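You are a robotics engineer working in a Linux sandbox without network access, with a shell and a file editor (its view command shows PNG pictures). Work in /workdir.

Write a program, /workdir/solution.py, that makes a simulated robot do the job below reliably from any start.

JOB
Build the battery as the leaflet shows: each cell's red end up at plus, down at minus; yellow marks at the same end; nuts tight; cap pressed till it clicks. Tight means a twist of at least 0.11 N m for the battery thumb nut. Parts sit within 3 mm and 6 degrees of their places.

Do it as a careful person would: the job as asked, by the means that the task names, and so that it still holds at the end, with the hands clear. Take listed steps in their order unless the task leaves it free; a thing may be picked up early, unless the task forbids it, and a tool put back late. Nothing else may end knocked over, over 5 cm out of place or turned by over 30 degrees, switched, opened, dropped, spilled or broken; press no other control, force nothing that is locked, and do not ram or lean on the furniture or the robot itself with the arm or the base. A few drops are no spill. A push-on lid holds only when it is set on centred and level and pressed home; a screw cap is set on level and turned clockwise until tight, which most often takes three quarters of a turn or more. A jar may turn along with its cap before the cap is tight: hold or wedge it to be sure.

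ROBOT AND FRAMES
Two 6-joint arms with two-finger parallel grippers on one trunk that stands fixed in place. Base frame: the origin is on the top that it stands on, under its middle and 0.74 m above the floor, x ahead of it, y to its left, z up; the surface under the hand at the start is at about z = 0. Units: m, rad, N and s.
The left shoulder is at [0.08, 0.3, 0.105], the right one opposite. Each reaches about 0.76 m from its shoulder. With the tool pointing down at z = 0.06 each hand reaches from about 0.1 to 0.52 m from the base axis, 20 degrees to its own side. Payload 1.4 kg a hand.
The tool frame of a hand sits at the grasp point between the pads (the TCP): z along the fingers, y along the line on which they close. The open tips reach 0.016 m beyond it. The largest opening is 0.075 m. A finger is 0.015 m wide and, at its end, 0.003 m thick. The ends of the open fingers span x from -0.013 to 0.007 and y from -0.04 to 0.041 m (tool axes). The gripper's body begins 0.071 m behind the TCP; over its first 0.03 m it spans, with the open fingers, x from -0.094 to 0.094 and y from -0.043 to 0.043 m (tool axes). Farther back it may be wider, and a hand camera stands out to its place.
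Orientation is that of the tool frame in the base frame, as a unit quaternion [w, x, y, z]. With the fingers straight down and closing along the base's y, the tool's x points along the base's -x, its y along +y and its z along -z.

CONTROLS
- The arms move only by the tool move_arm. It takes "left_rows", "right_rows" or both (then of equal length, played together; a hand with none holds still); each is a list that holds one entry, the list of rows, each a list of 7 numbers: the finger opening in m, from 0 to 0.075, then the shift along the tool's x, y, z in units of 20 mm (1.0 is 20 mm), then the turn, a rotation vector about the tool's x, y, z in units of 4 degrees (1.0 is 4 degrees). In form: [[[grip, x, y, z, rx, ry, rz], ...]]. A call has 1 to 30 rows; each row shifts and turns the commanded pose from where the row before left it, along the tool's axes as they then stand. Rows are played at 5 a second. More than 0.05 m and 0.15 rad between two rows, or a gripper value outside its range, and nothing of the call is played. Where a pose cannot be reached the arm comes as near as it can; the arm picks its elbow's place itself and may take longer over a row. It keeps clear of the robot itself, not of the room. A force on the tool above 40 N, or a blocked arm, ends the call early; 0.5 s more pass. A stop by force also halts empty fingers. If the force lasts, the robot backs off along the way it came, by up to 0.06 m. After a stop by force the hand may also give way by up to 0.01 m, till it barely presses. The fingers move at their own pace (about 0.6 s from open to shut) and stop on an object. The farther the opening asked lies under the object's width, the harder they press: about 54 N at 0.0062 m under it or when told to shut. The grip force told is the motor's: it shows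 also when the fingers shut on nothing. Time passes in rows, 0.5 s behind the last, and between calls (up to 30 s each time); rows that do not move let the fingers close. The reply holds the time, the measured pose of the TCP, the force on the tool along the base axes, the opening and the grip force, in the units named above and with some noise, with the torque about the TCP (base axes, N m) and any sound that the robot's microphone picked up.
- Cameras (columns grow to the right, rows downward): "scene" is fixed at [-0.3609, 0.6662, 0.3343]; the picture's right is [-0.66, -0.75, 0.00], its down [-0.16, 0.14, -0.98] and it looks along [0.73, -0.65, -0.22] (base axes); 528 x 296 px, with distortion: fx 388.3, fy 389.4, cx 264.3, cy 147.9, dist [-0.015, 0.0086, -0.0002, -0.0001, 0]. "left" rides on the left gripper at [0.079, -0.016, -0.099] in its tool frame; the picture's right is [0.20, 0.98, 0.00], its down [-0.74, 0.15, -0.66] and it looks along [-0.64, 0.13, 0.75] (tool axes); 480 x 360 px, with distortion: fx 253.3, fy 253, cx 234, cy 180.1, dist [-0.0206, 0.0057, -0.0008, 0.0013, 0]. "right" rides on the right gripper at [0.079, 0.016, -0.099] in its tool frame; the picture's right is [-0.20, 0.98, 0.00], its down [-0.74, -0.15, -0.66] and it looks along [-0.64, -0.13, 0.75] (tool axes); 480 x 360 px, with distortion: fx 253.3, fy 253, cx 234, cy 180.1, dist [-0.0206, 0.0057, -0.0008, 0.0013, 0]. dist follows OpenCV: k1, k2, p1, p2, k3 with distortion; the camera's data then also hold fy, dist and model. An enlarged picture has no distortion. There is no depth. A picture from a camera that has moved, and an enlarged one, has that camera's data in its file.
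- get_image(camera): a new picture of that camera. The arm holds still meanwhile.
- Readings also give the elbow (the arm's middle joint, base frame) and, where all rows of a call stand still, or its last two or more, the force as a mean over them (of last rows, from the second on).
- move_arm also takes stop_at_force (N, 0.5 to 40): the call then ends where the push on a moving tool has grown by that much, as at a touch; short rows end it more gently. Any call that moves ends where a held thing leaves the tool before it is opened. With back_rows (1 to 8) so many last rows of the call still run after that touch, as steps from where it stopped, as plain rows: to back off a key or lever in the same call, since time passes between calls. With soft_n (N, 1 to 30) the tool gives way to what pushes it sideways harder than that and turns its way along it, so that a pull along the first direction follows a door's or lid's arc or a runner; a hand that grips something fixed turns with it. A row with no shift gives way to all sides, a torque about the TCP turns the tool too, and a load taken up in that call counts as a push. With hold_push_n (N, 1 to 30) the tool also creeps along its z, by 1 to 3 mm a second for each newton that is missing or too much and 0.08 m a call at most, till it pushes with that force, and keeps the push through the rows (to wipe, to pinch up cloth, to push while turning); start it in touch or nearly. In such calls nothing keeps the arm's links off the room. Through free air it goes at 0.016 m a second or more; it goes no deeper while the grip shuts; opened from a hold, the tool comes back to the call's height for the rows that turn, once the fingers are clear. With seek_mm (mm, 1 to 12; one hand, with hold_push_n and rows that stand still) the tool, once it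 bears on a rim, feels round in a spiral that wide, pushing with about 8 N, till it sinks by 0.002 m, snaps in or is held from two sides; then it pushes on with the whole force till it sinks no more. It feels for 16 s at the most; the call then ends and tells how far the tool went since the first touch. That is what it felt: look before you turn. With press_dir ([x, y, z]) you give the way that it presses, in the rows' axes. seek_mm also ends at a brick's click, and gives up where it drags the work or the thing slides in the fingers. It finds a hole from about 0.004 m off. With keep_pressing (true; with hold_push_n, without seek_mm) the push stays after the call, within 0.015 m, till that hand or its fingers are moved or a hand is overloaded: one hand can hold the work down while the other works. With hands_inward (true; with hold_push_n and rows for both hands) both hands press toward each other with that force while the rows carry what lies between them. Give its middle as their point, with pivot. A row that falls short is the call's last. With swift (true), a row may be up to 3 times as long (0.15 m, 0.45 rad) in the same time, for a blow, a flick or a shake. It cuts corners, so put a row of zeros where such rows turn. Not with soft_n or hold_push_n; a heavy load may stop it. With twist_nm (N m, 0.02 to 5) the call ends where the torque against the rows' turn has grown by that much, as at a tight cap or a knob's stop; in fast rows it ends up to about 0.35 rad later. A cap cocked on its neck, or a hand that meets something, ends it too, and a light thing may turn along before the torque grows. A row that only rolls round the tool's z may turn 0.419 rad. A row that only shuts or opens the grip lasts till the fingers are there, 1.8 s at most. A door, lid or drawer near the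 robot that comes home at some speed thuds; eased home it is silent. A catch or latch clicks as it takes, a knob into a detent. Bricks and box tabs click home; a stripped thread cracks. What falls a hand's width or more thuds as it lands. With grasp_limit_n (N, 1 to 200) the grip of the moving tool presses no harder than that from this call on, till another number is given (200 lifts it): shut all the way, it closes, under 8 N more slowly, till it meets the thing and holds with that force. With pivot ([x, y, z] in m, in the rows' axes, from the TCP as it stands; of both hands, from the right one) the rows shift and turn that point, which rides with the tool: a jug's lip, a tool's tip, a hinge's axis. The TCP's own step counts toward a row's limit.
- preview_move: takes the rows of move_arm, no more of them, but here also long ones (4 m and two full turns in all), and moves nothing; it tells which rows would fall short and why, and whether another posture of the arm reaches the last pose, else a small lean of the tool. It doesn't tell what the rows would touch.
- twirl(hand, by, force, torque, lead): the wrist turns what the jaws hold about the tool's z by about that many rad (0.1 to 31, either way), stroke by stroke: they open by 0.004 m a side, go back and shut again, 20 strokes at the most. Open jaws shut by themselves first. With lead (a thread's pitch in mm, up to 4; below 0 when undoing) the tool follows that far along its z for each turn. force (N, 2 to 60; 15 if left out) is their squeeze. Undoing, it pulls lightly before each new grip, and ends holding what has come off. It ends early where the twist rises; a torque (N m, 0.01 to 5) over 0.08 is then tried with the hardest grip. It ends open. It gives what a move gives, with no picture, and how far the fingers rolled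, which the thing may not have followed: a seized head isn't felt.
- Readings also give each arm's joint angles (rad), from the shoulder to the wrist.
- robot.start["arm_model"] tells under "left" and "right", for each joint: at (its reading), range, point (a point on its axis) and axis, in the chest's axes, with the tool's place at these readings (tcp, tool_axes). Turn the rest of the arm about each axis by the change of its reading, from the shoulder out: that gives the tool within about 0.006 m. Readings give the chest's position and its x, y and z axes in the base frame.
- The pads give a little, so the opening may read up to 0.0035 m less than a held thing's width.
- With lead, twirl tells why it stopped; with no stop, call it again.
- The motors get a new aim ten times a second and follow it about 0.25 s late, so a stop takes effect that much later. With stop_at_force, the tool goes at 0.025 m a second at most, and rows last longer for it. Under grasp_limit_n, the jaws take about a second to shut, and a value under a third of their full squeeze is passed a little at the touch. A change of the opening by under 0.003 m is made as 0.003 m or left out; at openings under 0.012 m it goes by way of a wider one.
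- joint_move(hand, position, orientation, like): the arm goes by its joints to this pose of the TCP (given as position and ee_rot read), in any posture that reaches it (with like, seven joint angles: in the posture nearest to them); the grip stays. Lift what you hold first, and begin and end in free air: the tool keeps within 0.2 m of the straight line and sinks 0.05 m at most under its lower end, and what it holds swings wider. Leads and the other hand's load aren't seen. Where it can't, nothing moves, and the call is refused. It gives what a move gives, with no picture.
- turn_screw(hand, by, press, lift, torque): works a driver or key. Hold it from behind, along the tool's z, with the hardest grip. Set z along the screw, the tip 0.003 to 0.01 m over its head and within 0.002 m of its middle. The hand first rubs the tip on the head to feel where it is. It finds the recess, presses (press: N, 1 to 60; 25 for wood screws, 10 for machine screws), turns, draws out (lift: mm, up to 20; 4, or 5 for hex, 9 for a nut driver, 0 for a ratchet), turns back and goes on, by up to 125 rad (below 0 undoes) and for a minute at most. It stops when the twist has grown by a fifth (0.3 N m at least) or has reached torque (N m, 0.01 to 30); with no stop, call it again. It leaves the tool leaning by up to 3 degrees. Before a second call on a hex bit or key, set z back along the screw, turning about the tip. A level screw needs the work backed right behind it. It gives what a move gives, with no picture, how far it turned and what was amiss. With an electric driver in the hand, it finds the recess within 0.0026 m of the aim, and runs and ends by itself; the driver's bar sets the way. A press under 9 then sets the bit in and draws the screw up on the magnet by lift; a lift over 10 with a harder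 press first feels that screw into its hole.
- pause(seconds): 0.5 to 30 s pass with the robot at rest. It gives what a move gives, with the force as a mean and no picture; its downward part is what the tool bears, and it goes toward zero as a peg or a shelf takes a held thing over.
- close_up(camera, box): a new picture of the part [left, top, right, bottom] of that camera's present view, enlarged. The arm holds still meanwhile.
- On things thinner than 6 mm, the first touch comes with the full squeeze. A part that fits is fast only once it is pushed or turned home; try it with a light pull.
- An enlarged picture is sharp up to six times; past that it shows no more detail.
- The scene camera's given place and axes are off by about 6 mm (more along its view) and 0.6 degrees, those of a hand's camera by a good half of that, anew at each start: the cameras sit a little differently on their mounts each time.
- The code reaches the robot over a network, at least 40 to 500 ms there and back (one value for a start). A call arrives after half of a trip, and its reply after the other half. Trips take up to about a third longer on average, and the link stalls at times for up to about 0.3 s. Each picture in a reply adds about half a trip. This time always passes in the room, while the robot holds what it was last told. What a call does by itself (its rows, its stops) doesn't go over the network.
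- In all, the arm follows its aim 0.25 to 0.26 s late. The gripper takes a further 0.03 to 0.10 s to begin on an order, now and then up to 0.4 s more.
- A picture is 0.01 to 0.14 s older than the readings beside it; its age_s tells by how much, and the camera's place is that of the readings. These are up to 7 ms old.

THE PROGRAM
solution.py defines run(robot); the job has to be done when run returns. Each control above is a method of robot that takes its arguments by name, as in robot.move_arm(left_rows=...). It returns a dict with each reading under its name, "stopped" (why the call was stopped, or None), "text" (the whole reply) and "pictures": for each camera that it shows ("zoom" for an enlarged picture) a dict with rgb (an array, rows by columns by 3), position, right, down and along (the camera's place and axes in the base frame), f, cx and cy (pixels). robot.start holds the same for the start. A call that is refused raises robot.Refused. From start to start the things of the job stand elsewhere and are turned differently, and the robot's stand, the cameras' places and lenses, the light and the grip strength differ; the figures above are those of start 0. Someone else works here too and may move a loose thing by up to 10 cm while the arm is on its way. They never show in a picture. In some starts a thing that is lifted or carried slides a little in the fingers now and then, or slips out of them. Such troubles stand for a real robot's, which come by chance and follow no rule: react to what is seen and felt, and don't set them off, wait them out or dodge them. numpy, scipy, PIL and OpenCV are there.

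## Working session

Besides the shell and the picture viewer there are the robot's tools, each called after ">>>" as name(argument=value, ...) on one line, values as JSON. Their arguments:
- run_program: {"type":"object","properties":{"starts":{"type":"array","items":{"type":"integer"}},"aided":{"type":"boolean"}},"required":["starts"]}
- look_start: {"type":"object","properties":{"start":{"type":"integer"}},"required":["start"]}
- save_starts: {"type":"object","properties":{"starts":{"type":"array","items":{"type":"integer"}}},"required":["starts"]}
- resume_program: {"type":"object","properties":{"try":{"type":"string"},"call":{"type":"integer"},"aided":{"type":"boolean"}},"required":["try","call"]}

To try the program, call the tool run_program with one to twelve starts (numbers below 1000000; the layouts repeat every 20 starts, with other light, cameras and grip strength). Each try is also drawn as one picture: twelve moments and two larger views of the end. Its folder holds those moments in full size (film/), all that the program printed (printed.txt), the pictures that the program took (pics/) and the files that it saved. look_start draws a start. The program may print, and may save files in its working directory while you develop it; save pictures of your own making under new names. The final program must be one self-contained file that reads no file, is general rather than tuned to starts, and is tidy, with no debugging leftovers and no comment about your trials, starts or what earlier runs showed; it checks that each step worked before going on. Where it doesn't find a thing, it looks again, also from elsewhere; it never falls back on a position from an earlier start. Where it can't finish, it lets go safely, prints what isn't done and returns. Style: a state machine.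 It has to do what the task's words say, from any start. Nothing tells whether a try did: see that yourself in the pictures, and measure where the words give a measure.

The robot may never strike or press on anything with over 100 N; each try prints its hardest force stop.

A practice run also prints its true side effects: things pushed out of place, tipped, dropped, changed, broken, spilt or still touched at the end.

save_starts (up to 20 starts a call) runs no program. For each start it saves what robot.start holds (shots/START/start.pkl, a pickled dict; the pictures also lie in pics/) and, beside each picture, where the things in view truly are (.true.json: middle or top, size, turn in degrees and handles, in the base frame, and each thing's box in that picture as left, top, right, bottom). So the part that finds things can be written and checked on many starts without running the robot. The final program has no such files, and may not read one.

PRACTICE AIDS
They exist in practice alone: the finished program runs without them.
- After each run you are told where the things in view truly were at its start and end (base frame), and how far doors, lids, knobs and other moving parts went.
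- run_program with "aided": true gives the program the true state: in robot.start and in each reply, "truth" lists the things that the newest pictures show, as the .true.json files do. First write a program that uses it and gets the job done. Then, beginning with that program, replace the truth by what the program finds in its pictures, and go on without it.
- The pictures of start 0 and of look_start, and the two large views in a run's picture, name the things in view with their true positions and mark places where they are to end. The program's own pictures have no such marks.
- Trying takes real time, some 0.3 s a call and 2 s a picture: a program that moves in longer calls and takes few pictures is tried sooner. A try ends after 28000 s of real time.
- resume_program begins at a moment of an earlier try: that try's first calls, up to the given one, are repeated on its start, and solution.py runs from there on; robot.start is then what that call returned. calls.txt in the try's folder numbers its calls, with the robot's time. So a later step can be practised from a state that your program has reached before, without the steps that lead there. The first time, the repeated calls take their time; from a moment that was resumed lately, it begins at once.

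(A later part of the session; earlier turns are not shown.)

```bash
cd /workdir; sed -n 1,270p src/s5_room.py
```

```text
# ---------------------------------------------------------------------------------------------
# The room: what stands where, and how to move without touching it

HORIZON = 0.08
CLUTTER_TOP = 0.105
JOINT_WEIGHTS = np.array([1.5, 1.5, 1.2, 0.7, 0.7, 0.5])
JOINT_MARGIN = 2.5 * DEG
MAST = np.array([(0, 0, 0.02, 0.044), (0, 0, 0.07, 0.034),
                 *[(0.02 - z / 4, 0, z, 0.024) for z in np.arange(0.11, 0.5, 0.03)]])
DOWN = frame(turn=(0, math.pi, 0))


class Room:
    def __init__(self, arms):
        self.arms = arms
        self.things = []
        self.screens = []
        self.doubt = 0.05

    def of_kind(self, *kinds):
        return [thing for thing in self.things if thing.kind in kinds]

    def besides(self, *things):
        return [thing for thing in self.things + self.screens if thing not in things]

    def landing(self, eye, ray):
        """Where a ray meets the top of a plate, a tray's floor or the table."""
        for thing in sorted(self.of_kind(COVER, HOLDER, KIT_TRAY, CELL_TRAY), key=lambda thing: -thing.middle[2]):
            level = TRAY_FLOOR if thing.kind in (KIT_TRAY, CELL_TRAY) else thing.middle[2] + thing.kind.middle[2]
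            point = on_level(eye, ray, level)
            if np.all(np.abs(apply(inverse(thing.pose), point)[:2]) < thing.kind.high[:2]):
                return point
        return on_level(eye, ray)

    def rim_beside(self, thing):
        """The direction of the tray's rim if a cell stands close to it, where a socket may wedge it."""
        for tray in self.of_kind(CELL_TRAY):
            inset = tray.kind.high[:2] - np.abs(apply(inverse(tray.pose), thing.middle)[:2])
            if thing.kind is CELL and abs(thing.pose[2, 2]) > 0.9 and 0 < inset.min() < 0.026:
                return tray.pose[:3, inset.argmax()]
        return None

    def clearance(self, centres, radii, skip=(), floor=True):
        """Least distance from the table and the things, for each of several sets of spheres."""
        shape = centres.shape[:2]
        points, radii = centres.reshape(-1, 3), np.broadcast_to(radii, shape).ravel()
        bottoms = points[:, 2] - radii
        gaps = np.minimum(bottoms if floor else np.inf + bottoms, HORIZON)
        low = np.flatnonzero(bottoms < CLUTTER_TOP + 0.03)
        low_points, low_radii = points[low], radii[low]
        for thing in self.besides(*skip):
            if thing in self.screens:
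                gaps = np.minimum(gaps, thing.distance(points) - radii - 0.005)
            else:
                reach = length(thing.kind.high - thing.kind.middle) + 0.03
                near = low[((low_points - thing.middle) ** 2).sum(1) < (reach + low_radii) ** 2]
                gaps[near] = np.minimum(gaps[near], thing.distance(points[near]) - radii[near])
        return gaps.reshape(shape).min(1)

    def other(self, arm):
        return self.arms[arm is self.arms[0]]

    def robot_clearance(self, arm, tools, centres, radii, parked=False):
        """Least distance of an arm from the mast, its own foot and axis, and the other arm, as it is or parked."""
        other = self.other(arm)
        tool, its_centres, its_radii = other.spheres(other.home if parked else other.joints)
        fixed = np.vstack([MAST, np.c_[its_centres[0], its_radii],
                           np.c_[apply(tool[0], HAND_BULK[:, :3]), HAND_BULK[:, 3]],
                           *[np.r_[each.foot + (-0.02, 0, 0.045), 0.085] for each in self.arms]])
        hand = apply(tools, HAND_BULK[:, :3])
        moving = np.concatenate([hand, centres[:, 3:]], axis=1)
        gaps = length(moving[:, :, None] - fixed[:, :3]) - fixed[:, 3] - np.r_[HAND_BULK[:, 3], radii[3:]][:, None]
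        own = length(hand[:, :, None] - centres[:, None, :3]) - HAND_BULK[:, 3:] - 0.035
        barred = [2 * length(hand - apply(pose, HAND_BULK[:, :3])).max(1) - 0.07 for pose in arm.barred]
        off_axis = length((centres[:, -1] - arm.foot)[:, :2]) - 0.04
        return np.min([gaps.min((1, 2)), own.min((1, 2)), off_axis, *barred], axis=0)

    def arm_clearance(self, arm, joints, skip=()):
        """Least distances of an arm with its load from the things and from the robot, its lowest point, its place."""
        tools, centres, radii = arm.spheres(joints)
        spheres = hand_spheres(arm.gap)
        if arm.held:
            load = apply(arm.hold, arm.held.kind.hull)
            spheres = np.r_[spheres, np.c_[load, np.zeros(len(load))]]
        hand = apply(tools, spheres[:, :3])
        gaps = np.c_[np.minimum(self.clearance(hand, spheres[:, 3], [arm.held, *skip]),
                                self.clearance(centres[:, 1:], radii[1:], [arm.held])),
                     self.robot_clearance(arm, tools, centres, radii)]
        return gaps, (hand[..., 2] - spheres[:, 3]).min(1), tools[:, :3, 3]

    def is_roomy(self, gaps):
        return (gaps > (0.015 + self.doubt, 0.02)).all(1)

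    def route(self, arm, goal, ceiling):
        """Joint waypoints that keep clear of things and, away from both ends, above the ceiling."""
        ends = np.array([arm.joints, goal])
        end_gaps, end_lows, end_places = self.arm_clearance(arm, ends)

        def is_clear(joints):
            gaps, lows, places = self.arm_clearance(arm, joints)
            away = places[:, None] - end_places
            wanted = np.minimum((end_gaps - 0.002 + 0.25 * length(away)[..., None]).min(1), (0.01 + self.doubt, 0.015))
            height = np.minimum((end_lows - 0.02 + length(away[..., :2])).min(1), ceiling)
            return (gaps >= wanted).all(1) & (lows >= height)

        def line_is_clear(start, end):
            count = 2 + int(np.abs((end - start) * JOINT_WEIGHTS).max() / 0.03)
            return is_clear(np.linspace(start, end, count)).all()

        if line_is_clear(*ends):
            return list(ends)
        shares = np.clip(RANDOM.uniform(-0.5, 1.5, (400, 1)), 0, 1)
        nodes = ends[0] + shares * (ends[1] - ends[0]) + RANDOM.normal(size=(400, 6)) * RANDOM.uniform(0.05, 0.5, (400, 1))
        nodes = np.clip(nodes, arm.limits[:, 0] + JOINT_MARGIN, arm.limits[:, 1] - JOINT_MARGIN)
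        nodes = nodes[(np.abs(nodes[:, 4] - math.pi / 2) < 1.3) & (nodes[:, 2] < 2.6)]
        gaps, lows, _ = self.arm_clearance(arm, nodes)
        nodes = np.r_[ends, nodes[self.is_roomy(gaps) & (lows > ceiling + 0.01)][:90]]
        costs = length((nodes[:, None] - nodes) * JOINT_WEIGHTS) + 0.2
        checked = {}
        for _ in range(400):
            distances, previous = dijkstra(costs, indices=1, return_predecessors=True)
            if np.isinf(distances[0]):
                break
            path = [0]
            while path[-1] != 1:
                path.append(previous[path[-1]])
            for edge in zip(path, path[1:]):
                if edge not in checked:
                    checked[edge] = line_is_clear(*nodes[list(edge)])
                if not checked[edge]:
                    costs[edge] = costs[edge[::-1]] = np.inf
                    break
            else:
                return list(nodes[path])
        return None

    def travel(self, arm, goal):
        """Takes an arm to joint angles, high over the work if there is such a way."""
        path = self.route(arm, goal, CLUTTER_TOP) or self.route(arm, goal, 0.0)
        if not path:
            raise Setback(f'there is no free way for the {arm.side} arm')
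        arm.follow(path)

    def park(self, arm):
        if np.abs(arm.joints - arm.home).max() > 0.05:
            self.travel(arm, arm.home)

    def give_way_to(self, arm):
        self.park(self.other(arm))


# ---------------------------------------------------------------------------------------------
# Looking for things

PARTS = {CELL: 6, HOLDER: 1, COVER: 1, BLOCK: 1, BAR: 2, CAP: 1, NUT: 2}
SURE = {CAP: 0.75, NUT: 0.45}
FLOOR_CELL = 0.004
FLOOR_GRID = np.stack(np.meshgrid(np.arange(-0.3, 1.1, FLOOR_CELL), np.arange(-1, 1, FLOOR_CELL), [0.0],
                                  indexing='ij'), -1)[:, :, 0]


def match_on_floor(inner_map, outer_map, size, turns, open_behind=False):
    """Pose of the rectangle that best fills with the inner map and is bordered by the outer one."""
    half = int((length(np.array(size)) / 2 + 0.03) / FLOOR_CELL)
    offsets = np.stack(np.meshgrid(*[np.arange(-half, half + 1) * FLOOR_CELL] * 2, indexing='ij'), -1)
    best = -np.inf, None
    for turn in turns:
        local = offsets @ spin(turn)[:2, :2]
        over = (np.abs(local) - np.array(size) / 2).max(-1)
        inner = (over < 0) * np.where(over > -0.025, 1, 0.3)
        outer = (over > 0) & (over < 0.025) & ~(open_behind & (local[..., 0] > size[0] / 4))
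        scores = sum(cv2.filter2D(image, -1, (mask / mask.sum()).astype(np.float32), borderType=cv2.BORDER_CONSTANT)
                     for image, mask in ((inner_map, inner), (outer_map, outer))) / 2
        cell = np.unravel_index(scores.argmax(), scores.shape)
        if scores[cell] > best[0]:
            best = scores[cell], frame(FLOOR_GRID[cell], (0, 0, turn))
    return best[1]


class Eyes:
    """Takes pictures with the hand cameras and keeps the room up to date."""

    def __init__(self, link, room):
        self.link, self.room, self.arms = link, room, link.arms
        self.calibration = Calibration(self.arms)
        self.wide_views = []
        self.green = None
        self.mirages = []

    def shoot(self, arm, points=None):
        """A picture of the whole view, or enlarged round some points."""
        focal, centre, size = arm.lens
        width, middle = size[0], size / 2
        if points is not None:
            local = apply(inverse(arm.pose @ arm.camera), points)
            pixels = np.clip(focal * local[:, :2] / np.maximum(local[:, 2:], 0.02) + centre, 0, size)
            width = np.clip((np.ptp(pixels, axis=0) * size[0] / size).max() + 12, size[0] / 6, size[0])
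            middle = (pixels.min(0) + pixels.max(0)) / 2
        box = math.ceil(width / 4) * 4 * size / size[0]
        corner = np.clip(middle - box / 2, 0, size - box).astype(int)
        reply = self.link.call('close_up', camera=arm.side, box=[int(v) for v in (*corner, *(corner + box))])
        view = View(arm, reply['pictures']['zoom'])
        if points is None:
            self.wide_views.append(view)
        return view

    def framed(self, arm, tools, points):
        """Share of the points that lie in the picture and clear of the fingers, for each tool pose."""
        focal, centre, size = arm.lens
        in_tool = apply(inverse(tools), points)
        local = apply(inverse(arm.camera), in_tool)
        pixels = focal * local[..., :2] / np.maximum(local[..., 2:], 1e-3) + centre
        share = cast(arm.camera[:3, 3], in_tool.reshape(-1, 3), [(frame(), hand_hulls(arm.gap))])[0]
        return (np.all((pixels > 8) & (pixels < size - 8), axis=-1) & (share.reshape(len(tools), -1) > 1)).mean(1)

    def unhidden(self, eye, points, skip):
        bodies = [(thing.pose, thing.kind.bulk) for thing in self.room.besides(*skip)]
        return cast(eye, points, bodies)[0] > 0.97

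    def viewpoints(self, arm, points, distances, count=3000):
        """Random postures, high over the work, from which the arm's camera sees the points."""
        focal, centre, size = arm.lens
        tilts = RANDOM.normal(size=(count, 3)) * (0.45, 0.45, 0)
        tools = frame(turn=tilts) @ spin(RANDOM.uniform(0, 2 * math.pi, count)) @ DOWN
        pixels = RANDOM.uniform((0.15, 0.1), (0.85, 0.5), (count, 2)) * size
        rays = unit(np.c_[(pixels - centre) / focal, np.ones(count)]) * RANDOM.uniform(*distances, (count, 1))
        tools[:, :3, 3] = points.mean(0) - (tools[:, :3, :3] @ apply(arm.camera, rays)[..., None])[..., 0]
        tools = tools[tools[:, 2, 3] > CLUTTER_TOP + TIP_Z + self.room.doubt]
        joints, room, _ = arm.solve(tools)
        keep = (room > 2 * JOINT_MARGIN) & (np.abs(joints[:, 4] - math.pi / 2) < 1.1)
        if keep.any():
            gaps, lows, _ = self.room.arm_clearance(arm, joints[keep])
            keep[keep] = (self.room.is_roomy(gaps) & (lows > CLUTTER_TOP + self.room.doubt)
                          & (self.framed(arm, tools[keep], points) > 0.95))
        return joints[keep], apply(tools[keep], arm.camera[:3, 3])

    def look(self, points, skip=(), arms=None, near=0.3, avoid=(), wider=0.0):
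        """An enlarged picture of some points; an arm moves if no camera sees them well.

        Avoid lists places of the camera that the new one should differ from.
        """
        arms = [arm for arm in arms or self.arms if not arm.held]
        middle = points.mean(0)

        def faults(eyes):
            sight = eyes - middle
            repeats = sum(unit(sight) @ unit(eye - middle) > math.cos(20 * DEG) for eye in avoid)
            return 12 * np.maximum(length(sight) - near, 0) + 10 * np.maximum(0.75 - unit(sight)[:, 2], 0) + 4 * repeats

        options = []
        for arm in arms:
            eye = apply(arm.pose, arm.camera[:3, 3])
            if self.framed(arm, arm.pose[None], points)[0] > 0.95:
                options.append((faults(eye[None])[0], arm, None, eye))
        if not any(option[0] < 0.5 and self.unhidden(option[3], points, skip).mean() > 0.85 for option in options):
            for arm in arms:
                joints, eyes = self.viewpoints(arm, points, (0.16, max(near, length(middle - arm.foot))))
                costs = 0.5 + faults(eyes) + length((joints - arm.joints) * JOINT_WEIGHTS)
                options += [(costs[k], arm, joints[k], eyes[k]) for k in np.argsort(costs)[:25]]
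        if not options:
            return None
        _, arm, joints, _ = min(options, key=lambda option: option[0] + 8 * (~self.unhidden(option[3], points, skip)).mean())
        if joints is not None:
            self.room.give_way_to(arm)
            self.room.travel(arm, joints)
        return self.shoot(arm, np.r_[points, around(middle, wider)])

    def floor_map(self, test, height=0.0, favour=1):
        """From above, from -1 to 1: how surely the points at a height show where a test of the picture holds."""
        votes, total = np.zeros((2, *FLOOR_GRID.shape[:2]), np.float32)
```

```bash
cd /workdir; sed -n 270,520p src/s5_room.py
```

```text
        votes, total = np.zeros((2, *FLOOR_GRID.shape[:2]), np.float32)
        for view in self.wide_views:
            view.settle()
            match, seen = view.look_up(test(view), FLOOR_GRID + height * EZ)
            weight = seen * (0.3 * view.eye[2] / length(view.eye - FLOOR_GRID) ** 2) ** 2
            votes += weight * np.where(match, favour, -1)
            total += weight * np.where(match, favour, 1)
        return votes / (total + 5e-3)

    def map_fixtures(self):
        """Finds the leaflet, with the wall behind it, and the two trays."""
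        green = self.green = self.floor_map(View.shows_table)
        beige = np.minimum(-green, 0.75 + 0.25 * self.floor_map(View.shows_tray))
        low = (self.floor_map(View.shows_table, 0.12) > 0.1) | (FLOOR_GRID[..., 0] < 0.15)
        tall = np.where(low, -1, -self.floor_map(View.shows_table, 0, 3)).astype(np.float32)
        printed = self.floor_map(View.shows_print, 0.06, 2)
        unshaded = (0.5 / np.maximum(length(FLOOR_GRID), 0.5)).astype(np.float32) ** 3
        stand = match_on_floor(tall + 0.5 * printed, -tall * unshaded, (LEAFLET_DEPTH, 0.42),
                               np.arange(-60, 61, 2) * DEG, open_behind=True)
        self.room.screens = [Thing(LEAFLET, stand @ frame(-LEAFLET_DEPTH / 2 * EX, -LEAFLET_SLOPE * EY)),
                             Thing(WALL, stand @ frame(LEAFLET_DEPTH / 2 * EX))]
        self.room.things = self.room.besides(*self.room.screens, *self.room.of_kind(KIT_TRAY, CELL_TRAY))
        for screen in self.room.screens:
            beige[screen.distance(FLOOR_GRID) < 0] = -1
        for kind in (KIT_TRAY, CELL_TRAY):
            tray = Thing(kind, match_on_floor(beige, green, 2 * kind.high[:2], np.arange(0, 180, 3) * DEG))
            beige[tray.distance(FLOOR_GRID) < 0.01] = -1
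            self.room.things.append(tray)

    def recognise(self, view, kind, skip=()):
        """Things of a kind in a picture, leaving out the known ones and the leaflet's drawings."""
        known = self.room.besides(*skip)
        found = detect(view, kind, known, self.room.landing, self.room.doubt)
        solid = [thing for thing in known if thing.kind is not (CELL_TRAY if kind is CELL else KIT_TRAY)]
        return [thing for thing in found if not any(thing.overlaps(other) for other in solid)]

    def calibrate(self, arm, cradle, count):
        """Shows the cradle to an arm's camera from postures that differ as much as they can."""
        self.room.give_way_to(arm)
        visited, used = [arm.joints], 0
        for _ in range(2 * count):
            outline = apply(cradle.pose, CRADLE.corners)
            joints, eyes = self.viewpoints(arm, outline, (0.2, max(0.35, length(cradle.middle - arm.foot))))
            if not len(joints):
                break
            novelty = length(joints[:, None] - np.array(visited)).min(1) - 0.25 * length(joints - arm.joints)
            best = next((k for k in np.argsort(-novelty) if unit(eyes[k] - cradle.middle)[2] > 0.45
                         and self.unhidden(eyes[k], outline, [cradle]).mean() > 0.8), 0)
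            visited.append(joints[best])
            self.room.travel(arm, joints[best])
            view = self.shoot(arm, around(cradle.middle, 0.075 + 0.03 / (1 + used)))
            used += self.learn(view, cradle)
            self.shoot(arm)
            if used == count:
                return
        if used < count / 2:
            raise Setback(f'the {arm.side} camera has seen too little of the cradle')

    def learn(self, view, cradle):
        for sighted in detect(view, CRADLE, [], on_level, 0.05)[:1]:
            fit = Fit([sighted], [view], [], frame(sighted.middle), spread(15, 5), (1.5, 1, 0.6))
            if fit.support > 0.6 and self.calibration.update(view, fit):
                cradle.pose = self.calibration.cradle_pose(self.calibration.state)
                return True
        return False

    def search_spots(self, focus):
        """Places on the table within reach, those nearest to the points of the focus first."""
        spots = FLOOR_GRID[::10, ::10].reshape(-1, 3) + 0.012 * EZ
        reach = np.min([length(spots - arm.foot) for arm in self.arms], axis=0)
        spots = spots[(reach > 0.08) & (reach < 0.7) & (spots[:, 0] > -0.1) & (length(spots) > 0.07)]
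        for thing in self.room.besides(*self.room.of_kind(KIT_TRAY, CELL_TRAY)):
            spots = spots[thing.distance(spots) > 0]
        return spots[np.argsort(length(spots[:, None] - np.array(focus)).min(1))]

    def sweep(self, focus, size=0.035):
        """Pictures that cover the table bit by bit, starting at the focus, for things up to a size."""
        spots = self.search_spots(focus)
        while len(spots):
            view = self.look(around(spots[0], size), near=0.36, wider=3 * size)
            covered = np.arange(len(spots)) == 0
            if view:
                yield view
                seen = self.unhidden(view.eye, spots, []) & (length(spots - view.eye) < 0.5)
                for offset in around(np.zeros(3), 0.63 * size):
                    seen &= view.look_up(view.free, spots + offset)[1]
                covered |= seen
            spots = spots[~covered]

    def refit_trays(self):
        for tray in self.room.of_kind(KIT_TRAY, CELL_TRAY):
            outline = apply(tray.pose, tray.kind.bulk[0].rim)
            views = sorted(self.wide_views, key=lambda view: -view.look_up(view.free, outline)[1].mean()
                           / length(view.eye - tray.middle))[:5]
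            fit = Fit([tray], views, self.room.besides(tray), tray.pose, spread((15, 15, 0.2), (0.1, 0.1, 6)),
                      (12, 8, 5, 3, 2))
            if fit.support > 0.4:
                fit.accept()

    def lacking(self):
        return [kind for kind, count in PARTS.items() if len(self.room.of_kind(kind)) < count]

    def note_parts(self, view):
        """Adds the missing parts that a picture shows, once an enlarged one bears them out."""
        for kind in self.lacking():
            for sighted in self.recognise(view, kind):
                if kind not in self.lacking() or sum(sighted.overlaps(other) for other in self.mirages) > 1:
                    continue
                close = self.shoot(view.arm, around(sighted.middle, kind.radius + 0.01))
                found = self.recognise(close, kind)
                if found and found[0].merit > SURE.get(kind, 0.55):
                    self.room.things.append(found[0])

    def search(self, focus, kinds, pictures=70):
        """Looks over the table, from the focus outward, till no part of the kinds is missing."""
        for number, view in enumerate(self.sweep(focus)):
            self.note_parts(view)
            if number == pictures or not set(kinds) & set(self.lacking()):
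                return

    def refit(self, view, things, pivot, tight, loose):
        """Corrects the pose of a rigid group, with more leeway if that suits far better; gives the fit's support."""
        others = self.room.besides(*things)
        fit = Fit(things, [view], others, pivot, tight, (3, 2, 1.2, 0.8, 0.6))
        if fit.support < 0.75:
            wide = Fit(things, [view], others, pivot, loose, (8, 5, 3, 2, 1, 0.6))
            if wide.support > max(fit.support + 0.12, 0.65):
                fit = wide
        if fit.support < 0.4 or fit.count < 20:
            return 0.0
        fit.accept()
        return fit.support

    def forget(self, thing):
        self.room.things.remove(thing)
        self.mirages.append(thing)

    def track(self, arm, thing):
        """Brings a loose thing's pose up to date from where the camera is; forgets it if it has gone."""
        view = self.shoot(arm, around(thing.middle, thing.kind.radius + 0.01))
        float_height = apply(thing.pose, thing.kind.hull)[:, 2].min() - self.room.landing(thing.middle, -EZ)[2]
        if abs(float_height) < 3 * MM:
            thing.pose = shifted(thing.pose, -float_height * EZ)
        support = self.refit(view, [thing], frame(thing.middle), spread((2.5, 2.5, 0.35), (0.7, 0.7, 4)),
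                             spread((6, 6, 2), 10))
        if support > 0.7 or support > 0.5 and view.colour_score(thing.kind, thing.pose[None])[0] > 0.45:
            if thing.kind is COVER:
                self.find_window(view, thing)
            return
        self.forget(thing)
        self.note_parts(self.shoot(arm))
        raise Setback(f'the {thing.kind.name} is no longer where it was')

    @staticmethod
    def find_window(view, cover):
        """Turns the cover's pose end for end if its window, which is not blue, shows at the other end."""
        poses = cover.pose @ spin(np.array([0, math.pi]))
        blue, seen = view.look_up(view.colour_map(COLOUR_INDEX['blue']), apply(poses, COVER.solids[1].skin(MM)[0]))
        here, there = ((blue > 0.1) * seen).sum(1) / np.maximum(seen.sum(1), 1)
        if seen.mean(1).min() > 0.5 and there < here - 0.2:
            cover.pose = poses[1]

    def measure_hold(self, arm):
        """Measures how a thing sits between the fingers: as it was gripped, unless it has plainly slid."""
        thing = arm.held
        view = self.shoot(arm, around(thing.middle, thing.kind.radius + 0.005))
        others, pads = self.room.besides(thing), view.tool @ frame((TIP_Z - 6 * MM) * EZ)
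        loose = spread((3, 1.5, 4), (1.5, 12, 1.5))
        thing.pose = view.tool @ arm.first_hold
        fit = Fit([thing], [view], others, pads, spread((0.6, 1.5, 0.45), 0.8), (3, 2, 1.2, 0.8, 0.6))
        has_slid = length(fit.step[[0, 2]]) > 2 * MM
        if has_slid or fit.support < 0.75:
            slides = RANDOM.normal(size=(1500, 2, 3)) * spread((5, 0, 6), (0, 20, 0)).reshape(2, 3)
            poses = pads @ frame(slides[:, 0], slides[:, 1]) @ inverse(pads) @ thing.pose
            likely = poses[view.colour_score(thing.kind, poses, 1 * MM).argmax()]
            wide = max((Fit([Thing(thing.kind, pose)], [view], others, pads, loose, (6, 4, 3, 2, 1, 0.6))
                        for pose in (thing.pose, fit.pose, likely)), key=lambda fit: fit.support)
            if wide.support > max(fit.support + (-0.05 if has_slid else 0.12), 0.55):
                fit, arm.first_hold = wide, inverse(view.tool) @ wide.pose
        if fit.support > 0.3:
            arm.hold = inverse(view.tool) @ fit.pose
        arm.note_reading()
        return fit

    def ground_follows(self, before, thing, foot):
        """Whether the ground at a gripped thing's foot has gone with the hand since an earlier picture."""
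        after = self.shoot(before.arm, around(foot, 0.04))
        motion = after.tool @ inverse(before.tool)
        spots = foot + np.mgrid[-30:31, -30:31, :1].reshape(3, -1).T * MM
        shades, seen = before.look_up(before.rgb, spots)
        seen &= cast(before.eye, spots, [(thing.pose, thing.kind.bulk)])[0] > 1
        seen &= cast(after.eye, spots, [(motion @ thing.pose, thing.kind.bulk)])[0] > 1
        later, shown = after.look_up(after.rgb, np.stack([spots, apply(motion, spots)]))
        stayed, followed = np.abs(later - shades)[:, seen & shown.all(0)].sum((1, 2))
        return followed < 0.85 * stayed

    def gauge_hold(self, arm, drop):
        """Moves a held thing along the line of sight to where a touch has shown it to be, lower by a drop."""
        sight = arm.held.middle - apply(arm.pose, arm.camera[:3, 3])
        arm.hold = arm.first_hold = inverse(arm.pose) @ shifted(arm.held.pose, -sight * drop / sight[2])
        arm.note_reading()

    def track_build(self, view, build):
        """Brings the pose of the cradle, with all that is on it, up to date; gives whether it was made out."""
        cradle = build[0]
        level = frame(cradle.pose[:3, 3] * (1, 1, 0), heading(cradle.pose) * EZ) @ inverse(cradle.pose)
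        for thing in build:
            thing.pose = level @ thing.pose
        height, tilt = (0.15, 0.1) if view.arm.held and view.arm.held.kind in (HOLDER, COVER) else (0.8, 0.4)
        return self.refit(view, build, frame(cradle.middle), spread((2, 2, height), (tilt, tilt, 2)),
                          spread((8, 8, height), (tilt, tilt, 8))) > 0.5

    def follow_build(self, arm, build, axis, angle):
        """Like track_build, where the build may have gone along with a turn of the hand by up to an angle."""
        others = self.room.besides(*build)
        view = self.shoot(arm, apply(build[0].pose, CRADLE.corners))

        def support(motion):
            moved = [Thing(thing.kind, motion @ thing.pose) for thing in build]
            return Fit(moved, [view], others, frame(moved[0].middle), spread((4, 4, 1), (0.4, 0.4, 4)),
                       (4, 2, 1)).support

        motion = max(turned_about(axis, np.arange(0, angle + 3 * DEG, 7 * DEG)), key=support)
        for thing in build:
            thing.pose = motion @ thing.pose
        return self.track_build(view, build)

    def find_build(self, build):
        """Searches for the cradle, with all that is on it, round where it was."""
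        cradle = build[0]
        places = [(thing.kind, inverse(cradle.pose) @ thing.pose) for thing in build]
        whole = Kind('battery', [solid.placed(pose) for kind, pose in places for solid in kind.solids], [], by_top=True)
        whole.anchors = [(colour, apply(pose, spot), area) for kind, pose in places
                         for colour, spot, area in kind.anchors if kind is not NUT and pose[2, 2] > 0]
        for _, view in zip(range(12), self.sweep([cradle.middle], 0.09)):
            for found in detect(view, whole, self.room.besides(*build), on_level, self.room.doubt):
                motion = found.pose @ inverse(cradle.pose)
                for thing in build:
                    thing.pose = motion @ thing.pose
                return
        raise Setback('the cradle was not found again')
```

```bash
cd /workdir; cat src/s8_job.py
```

```text
# ---------------------------------------------------------------------------------------------
# The job

class Step:
    """A part and its place on the cradle; heights are those of the part's underside.

    The part comes by way of a spot aside of its place to the height where it enters.  A small part
    is first rested on a ledge there.  The fingers have room down to the release height.
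    """

    def __init__(self, name, kind, at, seat, entry, aside, ledge=0, release=None, upturned=False):
        self.name, self.kind, self.aside, self.ledge = name, kind, np.r_[aside, 0] * MM, ledge * MM
        self.seat, self.entry, self.release = seat * MM, entry * MM, (release or seat) * MM
        self.base = frame(np.r_[at, 0] * MM)
        if upturned:
            self.base = self.base @ frame(kind.high[2] * EZ, math.pi * EX)

    def place(self, cradle, height):
        return cradle.pose @ frame(height * EZ) @ self.base


STEPS = [
    *[Step(f'cell {number + 1}', CELL, (x, y), 4, CRADLE_TOP, (0, 1.6 * y), release=17.5, upturned=not is_plus((x, y)))
      for number, (x, y) in enumerate(POCKETS)],
    Step('top holder', HOLDER, (0, 0), 67, ROD_TOP, (0, 45)),
    *[Step(f'link bar {number + 1}', BAR, (-12.5, y), 77, 81, (0, 0.75 * y), ledge=81, release=78.5)
      for number, y in enumerate((12.5, -12.5))],
    Step('terminal block', BLOCK, (22, 0), 77, 81, (13, 0), ledge=81),
    Step('cover', COVER, (0, 0), 81, 99, (0, 45)),
    *[Step(f'thumb nut {number + 1}', NUT, (x, 0), 91, ROD_TOP, (aside, 0), ledge=91)
      for number, (x, aside) in enumerate(((ROD_X, -55), (-ROD_X, 25)))],
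    Step('dust cap', CAP, (22, 0), 91, 99, (-25, 0), ledge=91)]
NUT_STEPS = [step for step in STEPS if step.kind is NUT]
THREAD_START, THREAD_PITCH = 94.4 * MM, 0.7 * MM
LEAST_RUN, RUN_DOWN, BED_DOWN, MOST_RUN = 28.0, 36.3, 40.3, 60.0
FIRM_STOPS = 2
CAP_SNAP = 93 * MM
NUT_OPENING = 0.029
SEARCH_REACH = 5.5 * MM
HOVER = 0.109
DITHER = np.array([(0, 0, 0), (0, 0, 0), (1, 0, 0), (-1, 0, 0), (0, 1, 0), (0, -1, 0)]) * MM
PATIENCE = 14


class Job:
    """The state machine: each state does its work and gives the next one."""

    def __init__(self, robot):
        self.link = Link(robot)
        self.arms = self.link.arms
        self.room = Room(self.arms)
        self.eyes = Eyes(self.link, self.room)
        self.planner = Planner(self.room, self.eyes)
        self.hands = Hands(self.room, self.eyes)
        self.build, self.put_off = [], []
        self.part = self.stance = None
        self.turned, self.stops, self.bedded = {}, {}, set()
        self.surveyed = self.cradle_placed = self.cradle_lost = False
        self.setbacks = self.misses = 0

    @property
    def cradle(self):
        return self.build[0]

    @property
    def step(self):
        return STEPS[len(self.build) - 1]

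    @property
    def holder(self):
        return next((arm for arm in self.arms if arm.held), None)

    def run(self, state=None):
        state = state or self.survey
        while state:
            try:
                state = state()
            except Setback as setback:
                print(f'Setback: {setback}.')
                self.setbacks += 1
                state = self.recover if self.setbacks < PATIENCE else self.give_up

    def survey(self):
        """Looks round from high up, maps the fixtures and finds the cradle."""
        for arm in self.arms:
            for swing in (arm.home[0], 35 * DEG, 75 * DEG):
                arm.follow([arm.joints, np.r_[swing, RAISED]])
                self.eyes.shoot(arm)
            arm.follow([arm.joints, arm.home])
        self.room.things = []
        self.eyes.map_fixtures()
        likely = sorted((guess for view in self.eyes.wide_views for guess in guesses(view, CRADLE, on_level)),
                        key=lambda guess: -guess[0])
        for view in self.eyes.sweep([pose[:3, 3] for _, pose in likely[:2]] or [0.3 * EX]):
            self.build = detect(view, CRADLE, self.room.besides(), on_level, self.room.doubt)[:1]
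            if self.build:
                self.room.things.append(self.cradle)
                return self.calibrate
        raise Setback('the cradle was not found')

    def calibrate(self):
        self.eyes.calibration.forget_place(self.cradle.pose)
        by_nearness = sorted(self.arms, key=lambda arm: length(arm.foot - self.cradle.middle))
        for arms, count, doubt in ((by_nearness, 3, 0.015), (by_nearness[::-1], 6, 0.005)):
            for arm in arms:
                self.eyes.calibrate(arm, self.cradle, count)
            self.eyes.map_fixtures()
            self.room.doubt = doubt
        self.eyes.refit_trays()
        self.surveyed = True
        return self.take_stock

    def take_stock(self):
        self.eyes.search([tray.middle for tray in self.room.of_kind(KIT_TRAY, CELL_TRAY)], PARTS)
        return self.choose_part

    def place_cradle(self):
        """Draws the empty cradle a little nearer if a rod stands at the edge of reach."""
        place = self.planner.handier_place(self.cradle)
        way = place and self.planner.search(self.cradle, [Place(self.cradle.pose), place], None)
        if way:
            self.surveyed = False
            try:
                self.hands.seize(self.cradle, way[0])
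                self.hands.lift(self.cradle, way[0])
                self.hands.set_down(way[1])
            finally:
                self.hands.lower(way[0].arm)
            self.sight_build(way[0].arm)
        self.surveyed = self.cradle_placed = True
        return self.choose_part

    def choose_part(self):
        """Picks what is to be done next, and the loose part for it."""
        if not self.cradle_placed:
            return self.place_cradle
        if len(self.stops) < len(self.turned):
            return self.run_down
        if len(self.stops) == len(NUT_STEPS) and min(self.stops.values()) < FIRM_STOPS:
            return self.tighten if len(self.bedded) == len(NUT_STEPS) else self.bed_down
        if len(self.build) > len(STEPS):
            return self.finish
        kind = self.step.kind
        if kind in self.eyes.lacking():
            self.eyes.search([(self.part or self.cradle).middle], [kind])
        loose = [thing for thing in self.room.of_kind(kind) if thing not in self.build]
        if not loose:
            self.eyes.mirages.clear()
            raise Setback(f'no {kind.name} was found')
        up = self.step.base[:3, 2]
        self.part = min(loose, key=lambda thing: (self.put_off.count(thing),
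                                                  length(thing.middle - self.cradle.middle) - thing.pose[:3, 2] @ up))
        return self.take

    def take(self):
        try:
            way = self.planner.plan(self.part, self.goal(self.step))
        except Setback:
            self.eyes.forget(self.part)
            raise
        self.hands.seize(self.part, way[0])
        return self.carry if self.hands.lift(self.part, way[0]) else self.prise

    def prise(self):
        """Frees a cell that is wedged between a socket and the rim of its tray."""
        self.put_off.append(self.part)
        stance, side = self.planner.stance_to_rock(self.part)
        self.hands.seize(self.part, stance)
        self.hands.rock(stance.arm, self.part, side)
        if not self.hands.lift(self.part, stance):
            raise Setback('the cell is still wedged in its tray')
        return self.carry

    def carry(self):
        """Brings the held part to the cradle, or sets it down where it can be taken anew."""
        arm = self.holder
        try:
            way = self.planner.plan(self.part, self.goal(self.step), regrasp=self.misses % 4 == 3 or arm.holds_askew)
        except Setback:
            self.hands.set_down(self.planner.put_aside(arm))
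            self.room.things.remove(self.part)
            raise
        self.stance = way[0]
        if len(way) > 1:
            self.hands.set_down(self.stance)
            self.misses += self.misses % 4 == 3
            return self.take
        self.hands.go(arm, shifted(self.stance.tool, self.stance.place.offsets[-1]))
        self.hands.check_hold(arm)
        self.sight_build(arm)
        arm.settle(shifted(self.tool_at(self.step.entry + 9 * MM), self.aside(self.step)), 3 * MM, 2)
        return self.gauge if self.step.ledge else self.insert

    def gauge(self):
        """Rests a small part on the build, since a picture alone leaves its distance in doubt."""
        arm, step, aside = self.holder, self.step, self.aside(self.step)
        arm.glide(shifted(self.tool_at(step.ledge + 4 * MM), aside))
        arm.sink(self.height() - step.ledge, 4, beyond=6 * MM)
        self.sight_build(arm)
        self.eyes.measure_hold(arm)
        self.eyes.gauge_hold(arm, self.height() - step.ledge)
        arm.ease()
        arm.settle(shifted(self.tool_at(step.entry + 9 * MM), aside), 3 * MM, 2)
        return self.insert

    def insert(self):
        """Lines the part up with its place and feels it in."""
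        arm, step = self.holder, self.step
        arm.settle(self.tool_at(step.entry + 9 * MM), 1.5 * MM)
        if step.kind is NUT:
            self.hands.turn(arm, self.part.middle, WIND_BACK, self.build)
        arm.steer(self.tool_at(step.entry + 4 * MM))
        if step.kind not in (HOLDER, COVER):
            self.sight_build(arm)
        arm.steer(self.tool_at(step.entry + 0.5 * MM) @ frame(DITHER[self.misses % len(DITHER)]), 1.2 * MM)
        fingers_land = step.entry - apply(inverse(arm.hold), TIP_Z * EZ)[2]
        depths = {CELL: (step.release, 0), BAR: (np.clip(fingers_land + 0.5 * MM, step.seat, step.release), 3 * MM),
                  NUT: (THREAD_START, 2 * MM), CAP: (CAP_SNAP, 2 * MM)}
        depth, beyond = depths.get(step.kind, (step.seat, 3 * MM))
        if arm.sink(self.height() - depth, 4, beyond, SEARCH_REACH) > 2 * MM:
            self.miss()
        return {NUT: self.start_thread, CAP: self.press}.get(step.kind, self.release)

    def start_thread(self):
        """Turns the nut on to its rod under a light push, and tries it with a light pull."""
        arm, step = self.holder, self.step
        self.turned[step] = self.hands.turn(arm, self.part.middle, START, self.build)[0]
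        heights = []
        for rise in (0, 7 * MM):
            arm.rise(rise)
            self.sight_build(arm)
            heights.append(self.height())
        if heights[1] - heights[0] > 2 * MM:
            del self.turned[step]
            self.miss()
        arm.glide(shifted(arm.pose, -5 * MM * EZ), 2 * MM)
        return self.release

    def press(self):
        """Pushes the cap down, harder each time, till it clicks."""
        arm, clicks = self.holder, self.link.clicks
        for push in (14, 24, 34):
            joints = arm.joints
            arm.shift_push(joints, 0, push)
            arm.shift_push(joints, push, 0)
            if self.link.clicks > clicks:
                return self.release
        self.miss()

    def release(self):
        arm, step = self.holder, self.step
        self.hands.let_go(arm, self.stance.opening, 0.02)
        self.part.pose = step.place(self.cradle, self.seat(step))
        self.build.append(self.part)
        return self.check

    def check(self):
        """Makes sure that the part that was let go sits in its place."""
        step = STEPS[len(self.build) - 2]
        if not self.is_in_place(step):
            self.build.remove(self.part)
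            self.turned.pop(step, None)
            raise Setback(f'the {step.name} does not sit in its place')
        self.setbacks = self.misses = 0
        for arm in self.arms:
            arm.barred.clear()
        return self.choose_part

    def run_down(self):
        """Turns a nut till it is just short of the cover, which a single nut would tilt."""
        step = next(step for step in self.turned if step not in self.stops)
        stance, stalls = self.reach_nut(step), 0
        while self.turned[step] < RUN_DOWN and stalls < 3:
            angle, resisted = self.turn_nut(step, stance, RUN, RUN_DOWN + 0.15 - self.turned[step])
            stalls = stalls + 1 if resisted or angle < 0.3 else 0
        self.hands.let_go(stance.arm, NUT_OPENING, 0.02)
        if self.turned[step] < LEAST_RUN:
            raise Setback(f'the {step.name} does not run down')
        self.stops[step] = 0
        return self.choose_part

    def bed_down(self):
        """Turns the nuts on by turns while the fingertips press the cover down, so that no play is left under it."""
        step = min((step for step in NUT_STEPS if step not in self.bedded), key=self.turned.get)
        stance = self.reach_nut(step)
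        if self.turn_nut(step, stance, BED)[1] or self.turned[step] > BED_DOWN:
            self.bedded.add(step)
        self.hands.let_go(stance.arm, NUT_OPENING, 0.02)
        return self.choose_part

    def tighten(self):
        """Twists the nuts slowly and by turns, with the fingertips clear of the cover, till each stands fast twice."""
        step = min(self.stops, key=self.stops.get)
        if self.turned[step] > MOST_RUN:
            return self.give_up
        stance = self.reach_nut(step)
        resisted = self.turn_nut(step, stance, CREEP)[1]
        stops = self.stops.pop(step)
        self.stops[step] = stops + 1 if resisted else 0
        self.hands.let_go(stance.arm, NUT_OPENING, 0.02)
        return self.choose_part

    def finish(self):
        """Looks over the parts on top once more, and parks the arms."""
        astray = [step.name for step in STEPS[-4:] if not self.is_in_place(step)]
        for arm in self.arms:
            self.room.park(arm)
        print('Not in place: ' + ', '.join(astray) if astray else 'The battery is built.')

    def recover(self):
        """Gets the hands clear, and goes on from what is held and what is known."""
        if self.holder and self.step in self.turned:
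            return self.release
        for arm in self.arms:
            self.hands.clear(arm)
        if not self.surveyed:
            return self.survey
        if self.cradle_lost:
            self.eyes.find_build(self.build)
            self.cradle_lost = False
        return self.carry if self.holder else self.choose_part

    def give_up(self):
        """Sets down what is held, parks the arms and tells what is left."""
        for arm in self.arms:
            try:
                if arm.held and self.step in self.turned:
                    self.hands.let_go(arm, NUT_OPENING)
                self.hands.clear(arm)
                if arm.held:
                    self.hands.set_down(self.planner.put_aside(arm))
                self.room.park(arm)
            except Setback as setback:
                print(f'Setback: {setback}.')
        left = [step.name for step in STEPS[max(len(self.build) - 1, 0):]]
        left += [f'tightening {step.name}' for step in NUT_STEPS if self.stops.get(step, 0) < FIRM_STOPS]
        print('Not done:', ', '.join(left))

    def aside(self, step):
        """From a part's place to the spot that it comes by; a plate comes from the side of the nearer arm."""
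        aside = self.cradle.pose[:3, :3] @ step.aside
        if step.kind in (HOLDER, COVER):
            aside *= np.sign(aside @ min((arm.foot - self.cradle.middle for arm in self.arms), key=length))
        return aside

    def goal(self, step):
        rise, aside = (step.entry - step.release) * EZ, self.aside(step)
        offsets = [rise + 3 * MM * EZ, rise + 9 * MM * EZ + aside]
        if step.kind is not CELL:
            offsets.append((HOVER - step.release) * EZ + aside)
        return Place(step.place(self.cradle, step.release), 0, offsets, 8 * DEG, (2.5 * MM,))

    def seat(self, step):
        """The height at which a part that is let go comes to rest."""
        if step in self.turned:
            return max(step.seat, THREAD_START - THREAD_PITCH * self.turned[step] / (2 * math.pi))
        return step.seat

    def tool_at(self, height):
        """The tool pose that holds the part over its place."""
        place = self.part.kind.alike(self.step.place(self.cradle, height), self.part.pose)
        return place @ inverse(self.holder.hold)

    def height(self):
        return self.holder.pose[2, 3] - self.tool_at(0)[2, 3]

    def sight_build(self, arm):
        if not self.eyes.track_build(self.eyes.shoot(arm, apply(self.cradle.pose, CRADLE.corners)), self.build):
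            self.cradle_lost = True
            raise Setback('the cradle is no longer where it was')

    def is_in_place(self, step):
        """Whether a part on the build shows at its place, from where the hand is or else from elsewhere."""
        arm, part = self.stance.arm, self.build[STEPS.index(step) + 1]
        for attempt in range(3):
            if attempt:
                eye = apply(arm.pose, arm.camera[:3, 3])
                view = self.eyes.look(apply(self.cradle.pose, CRADLE.corners), self.build, near=0.24, avoid=[eye])
                arm = view.arm if view else arm
            part.pose = step.place(self.cradle, self.seat(step))
            self.sight_build(arm)
            place = part.pose
            view = self.eyes.shoot(arm, around(part.middle, part.kind.radius + 0.005))
            seen = self.eyes.refit(view, [part], frame(part.middle), spread(0.5, 1.5), spread(4, 8))
            part.pose = part.kind.alike(part.pose, place)
            strays = length(apply(part.pose, part.kind.hull) - apply(place, part.kind.hull)).max()
            tilted = part.kind in (BAR, BLOCK) and lean(inverse(place) @ part.pose) > 3.5 * DEG
            if seen and strays < 2.5 * MM and not tilted:
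                part.pose = place
                return True
        return False

    def miss(self):
        self.misses += 1
        raise Setback(f'the {self.step.name} did not go in')

    def nut_of(self, step):
        nut = self.build[STEPS.index(step) + 1]
        nut.pose = NUT.alike(step.place(self.cradle, self.seat(step)), nut.pose)
        return nut

    def reach_nut(self, step):
        """Brings an open hand over a nut that is on its rod."""
        stance = self.planner.stance_to_turn(self.nut_of(step))
        stance.arm.set_grip(NUT_OPENING)
        self.hands.go(stance.arm, backed_off(stance.tool, 0.02))
        return stance

    def turn_nut(self, step, stance, stroke, most=np.inf):
        """Takes a new grip on a nut and turns it by one stroke; gives the angle and whether it resisted."""
        arm, hold = stance.arm, inverse(stance.tool) @ stance.place.pose

        def tool(height):
            return shifted(NUT.alike(self.nut_of(step).pose, arm.pose @ hold) @ inverse(hold), height * EZ)

        arm.settle(tool(14 * MM), 2.5 * MM)
        self.hands.turn(arm, self.nut_of(step).middle, WIND_BACK, self.build)
        self.sight_build(arm)
        arm.settle(tool(8 * MM), 2 * MM, 2)
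        arm.settle(tool(stroke.rise), 0.8 * MM)
        self.hands.grip(arm, self.nut_of(step), stance.width, NUT_OPENING)
        angle, resisted = self.hands.turn(arm, apply(arm.pose, hold[:3, 3]), stroke, self.build, most)
        self.turned[step] += angle
        arm.set_grip(NUT_OPENING)
        return angle, resisted


def run(robot):
    Job(robot).run()
```

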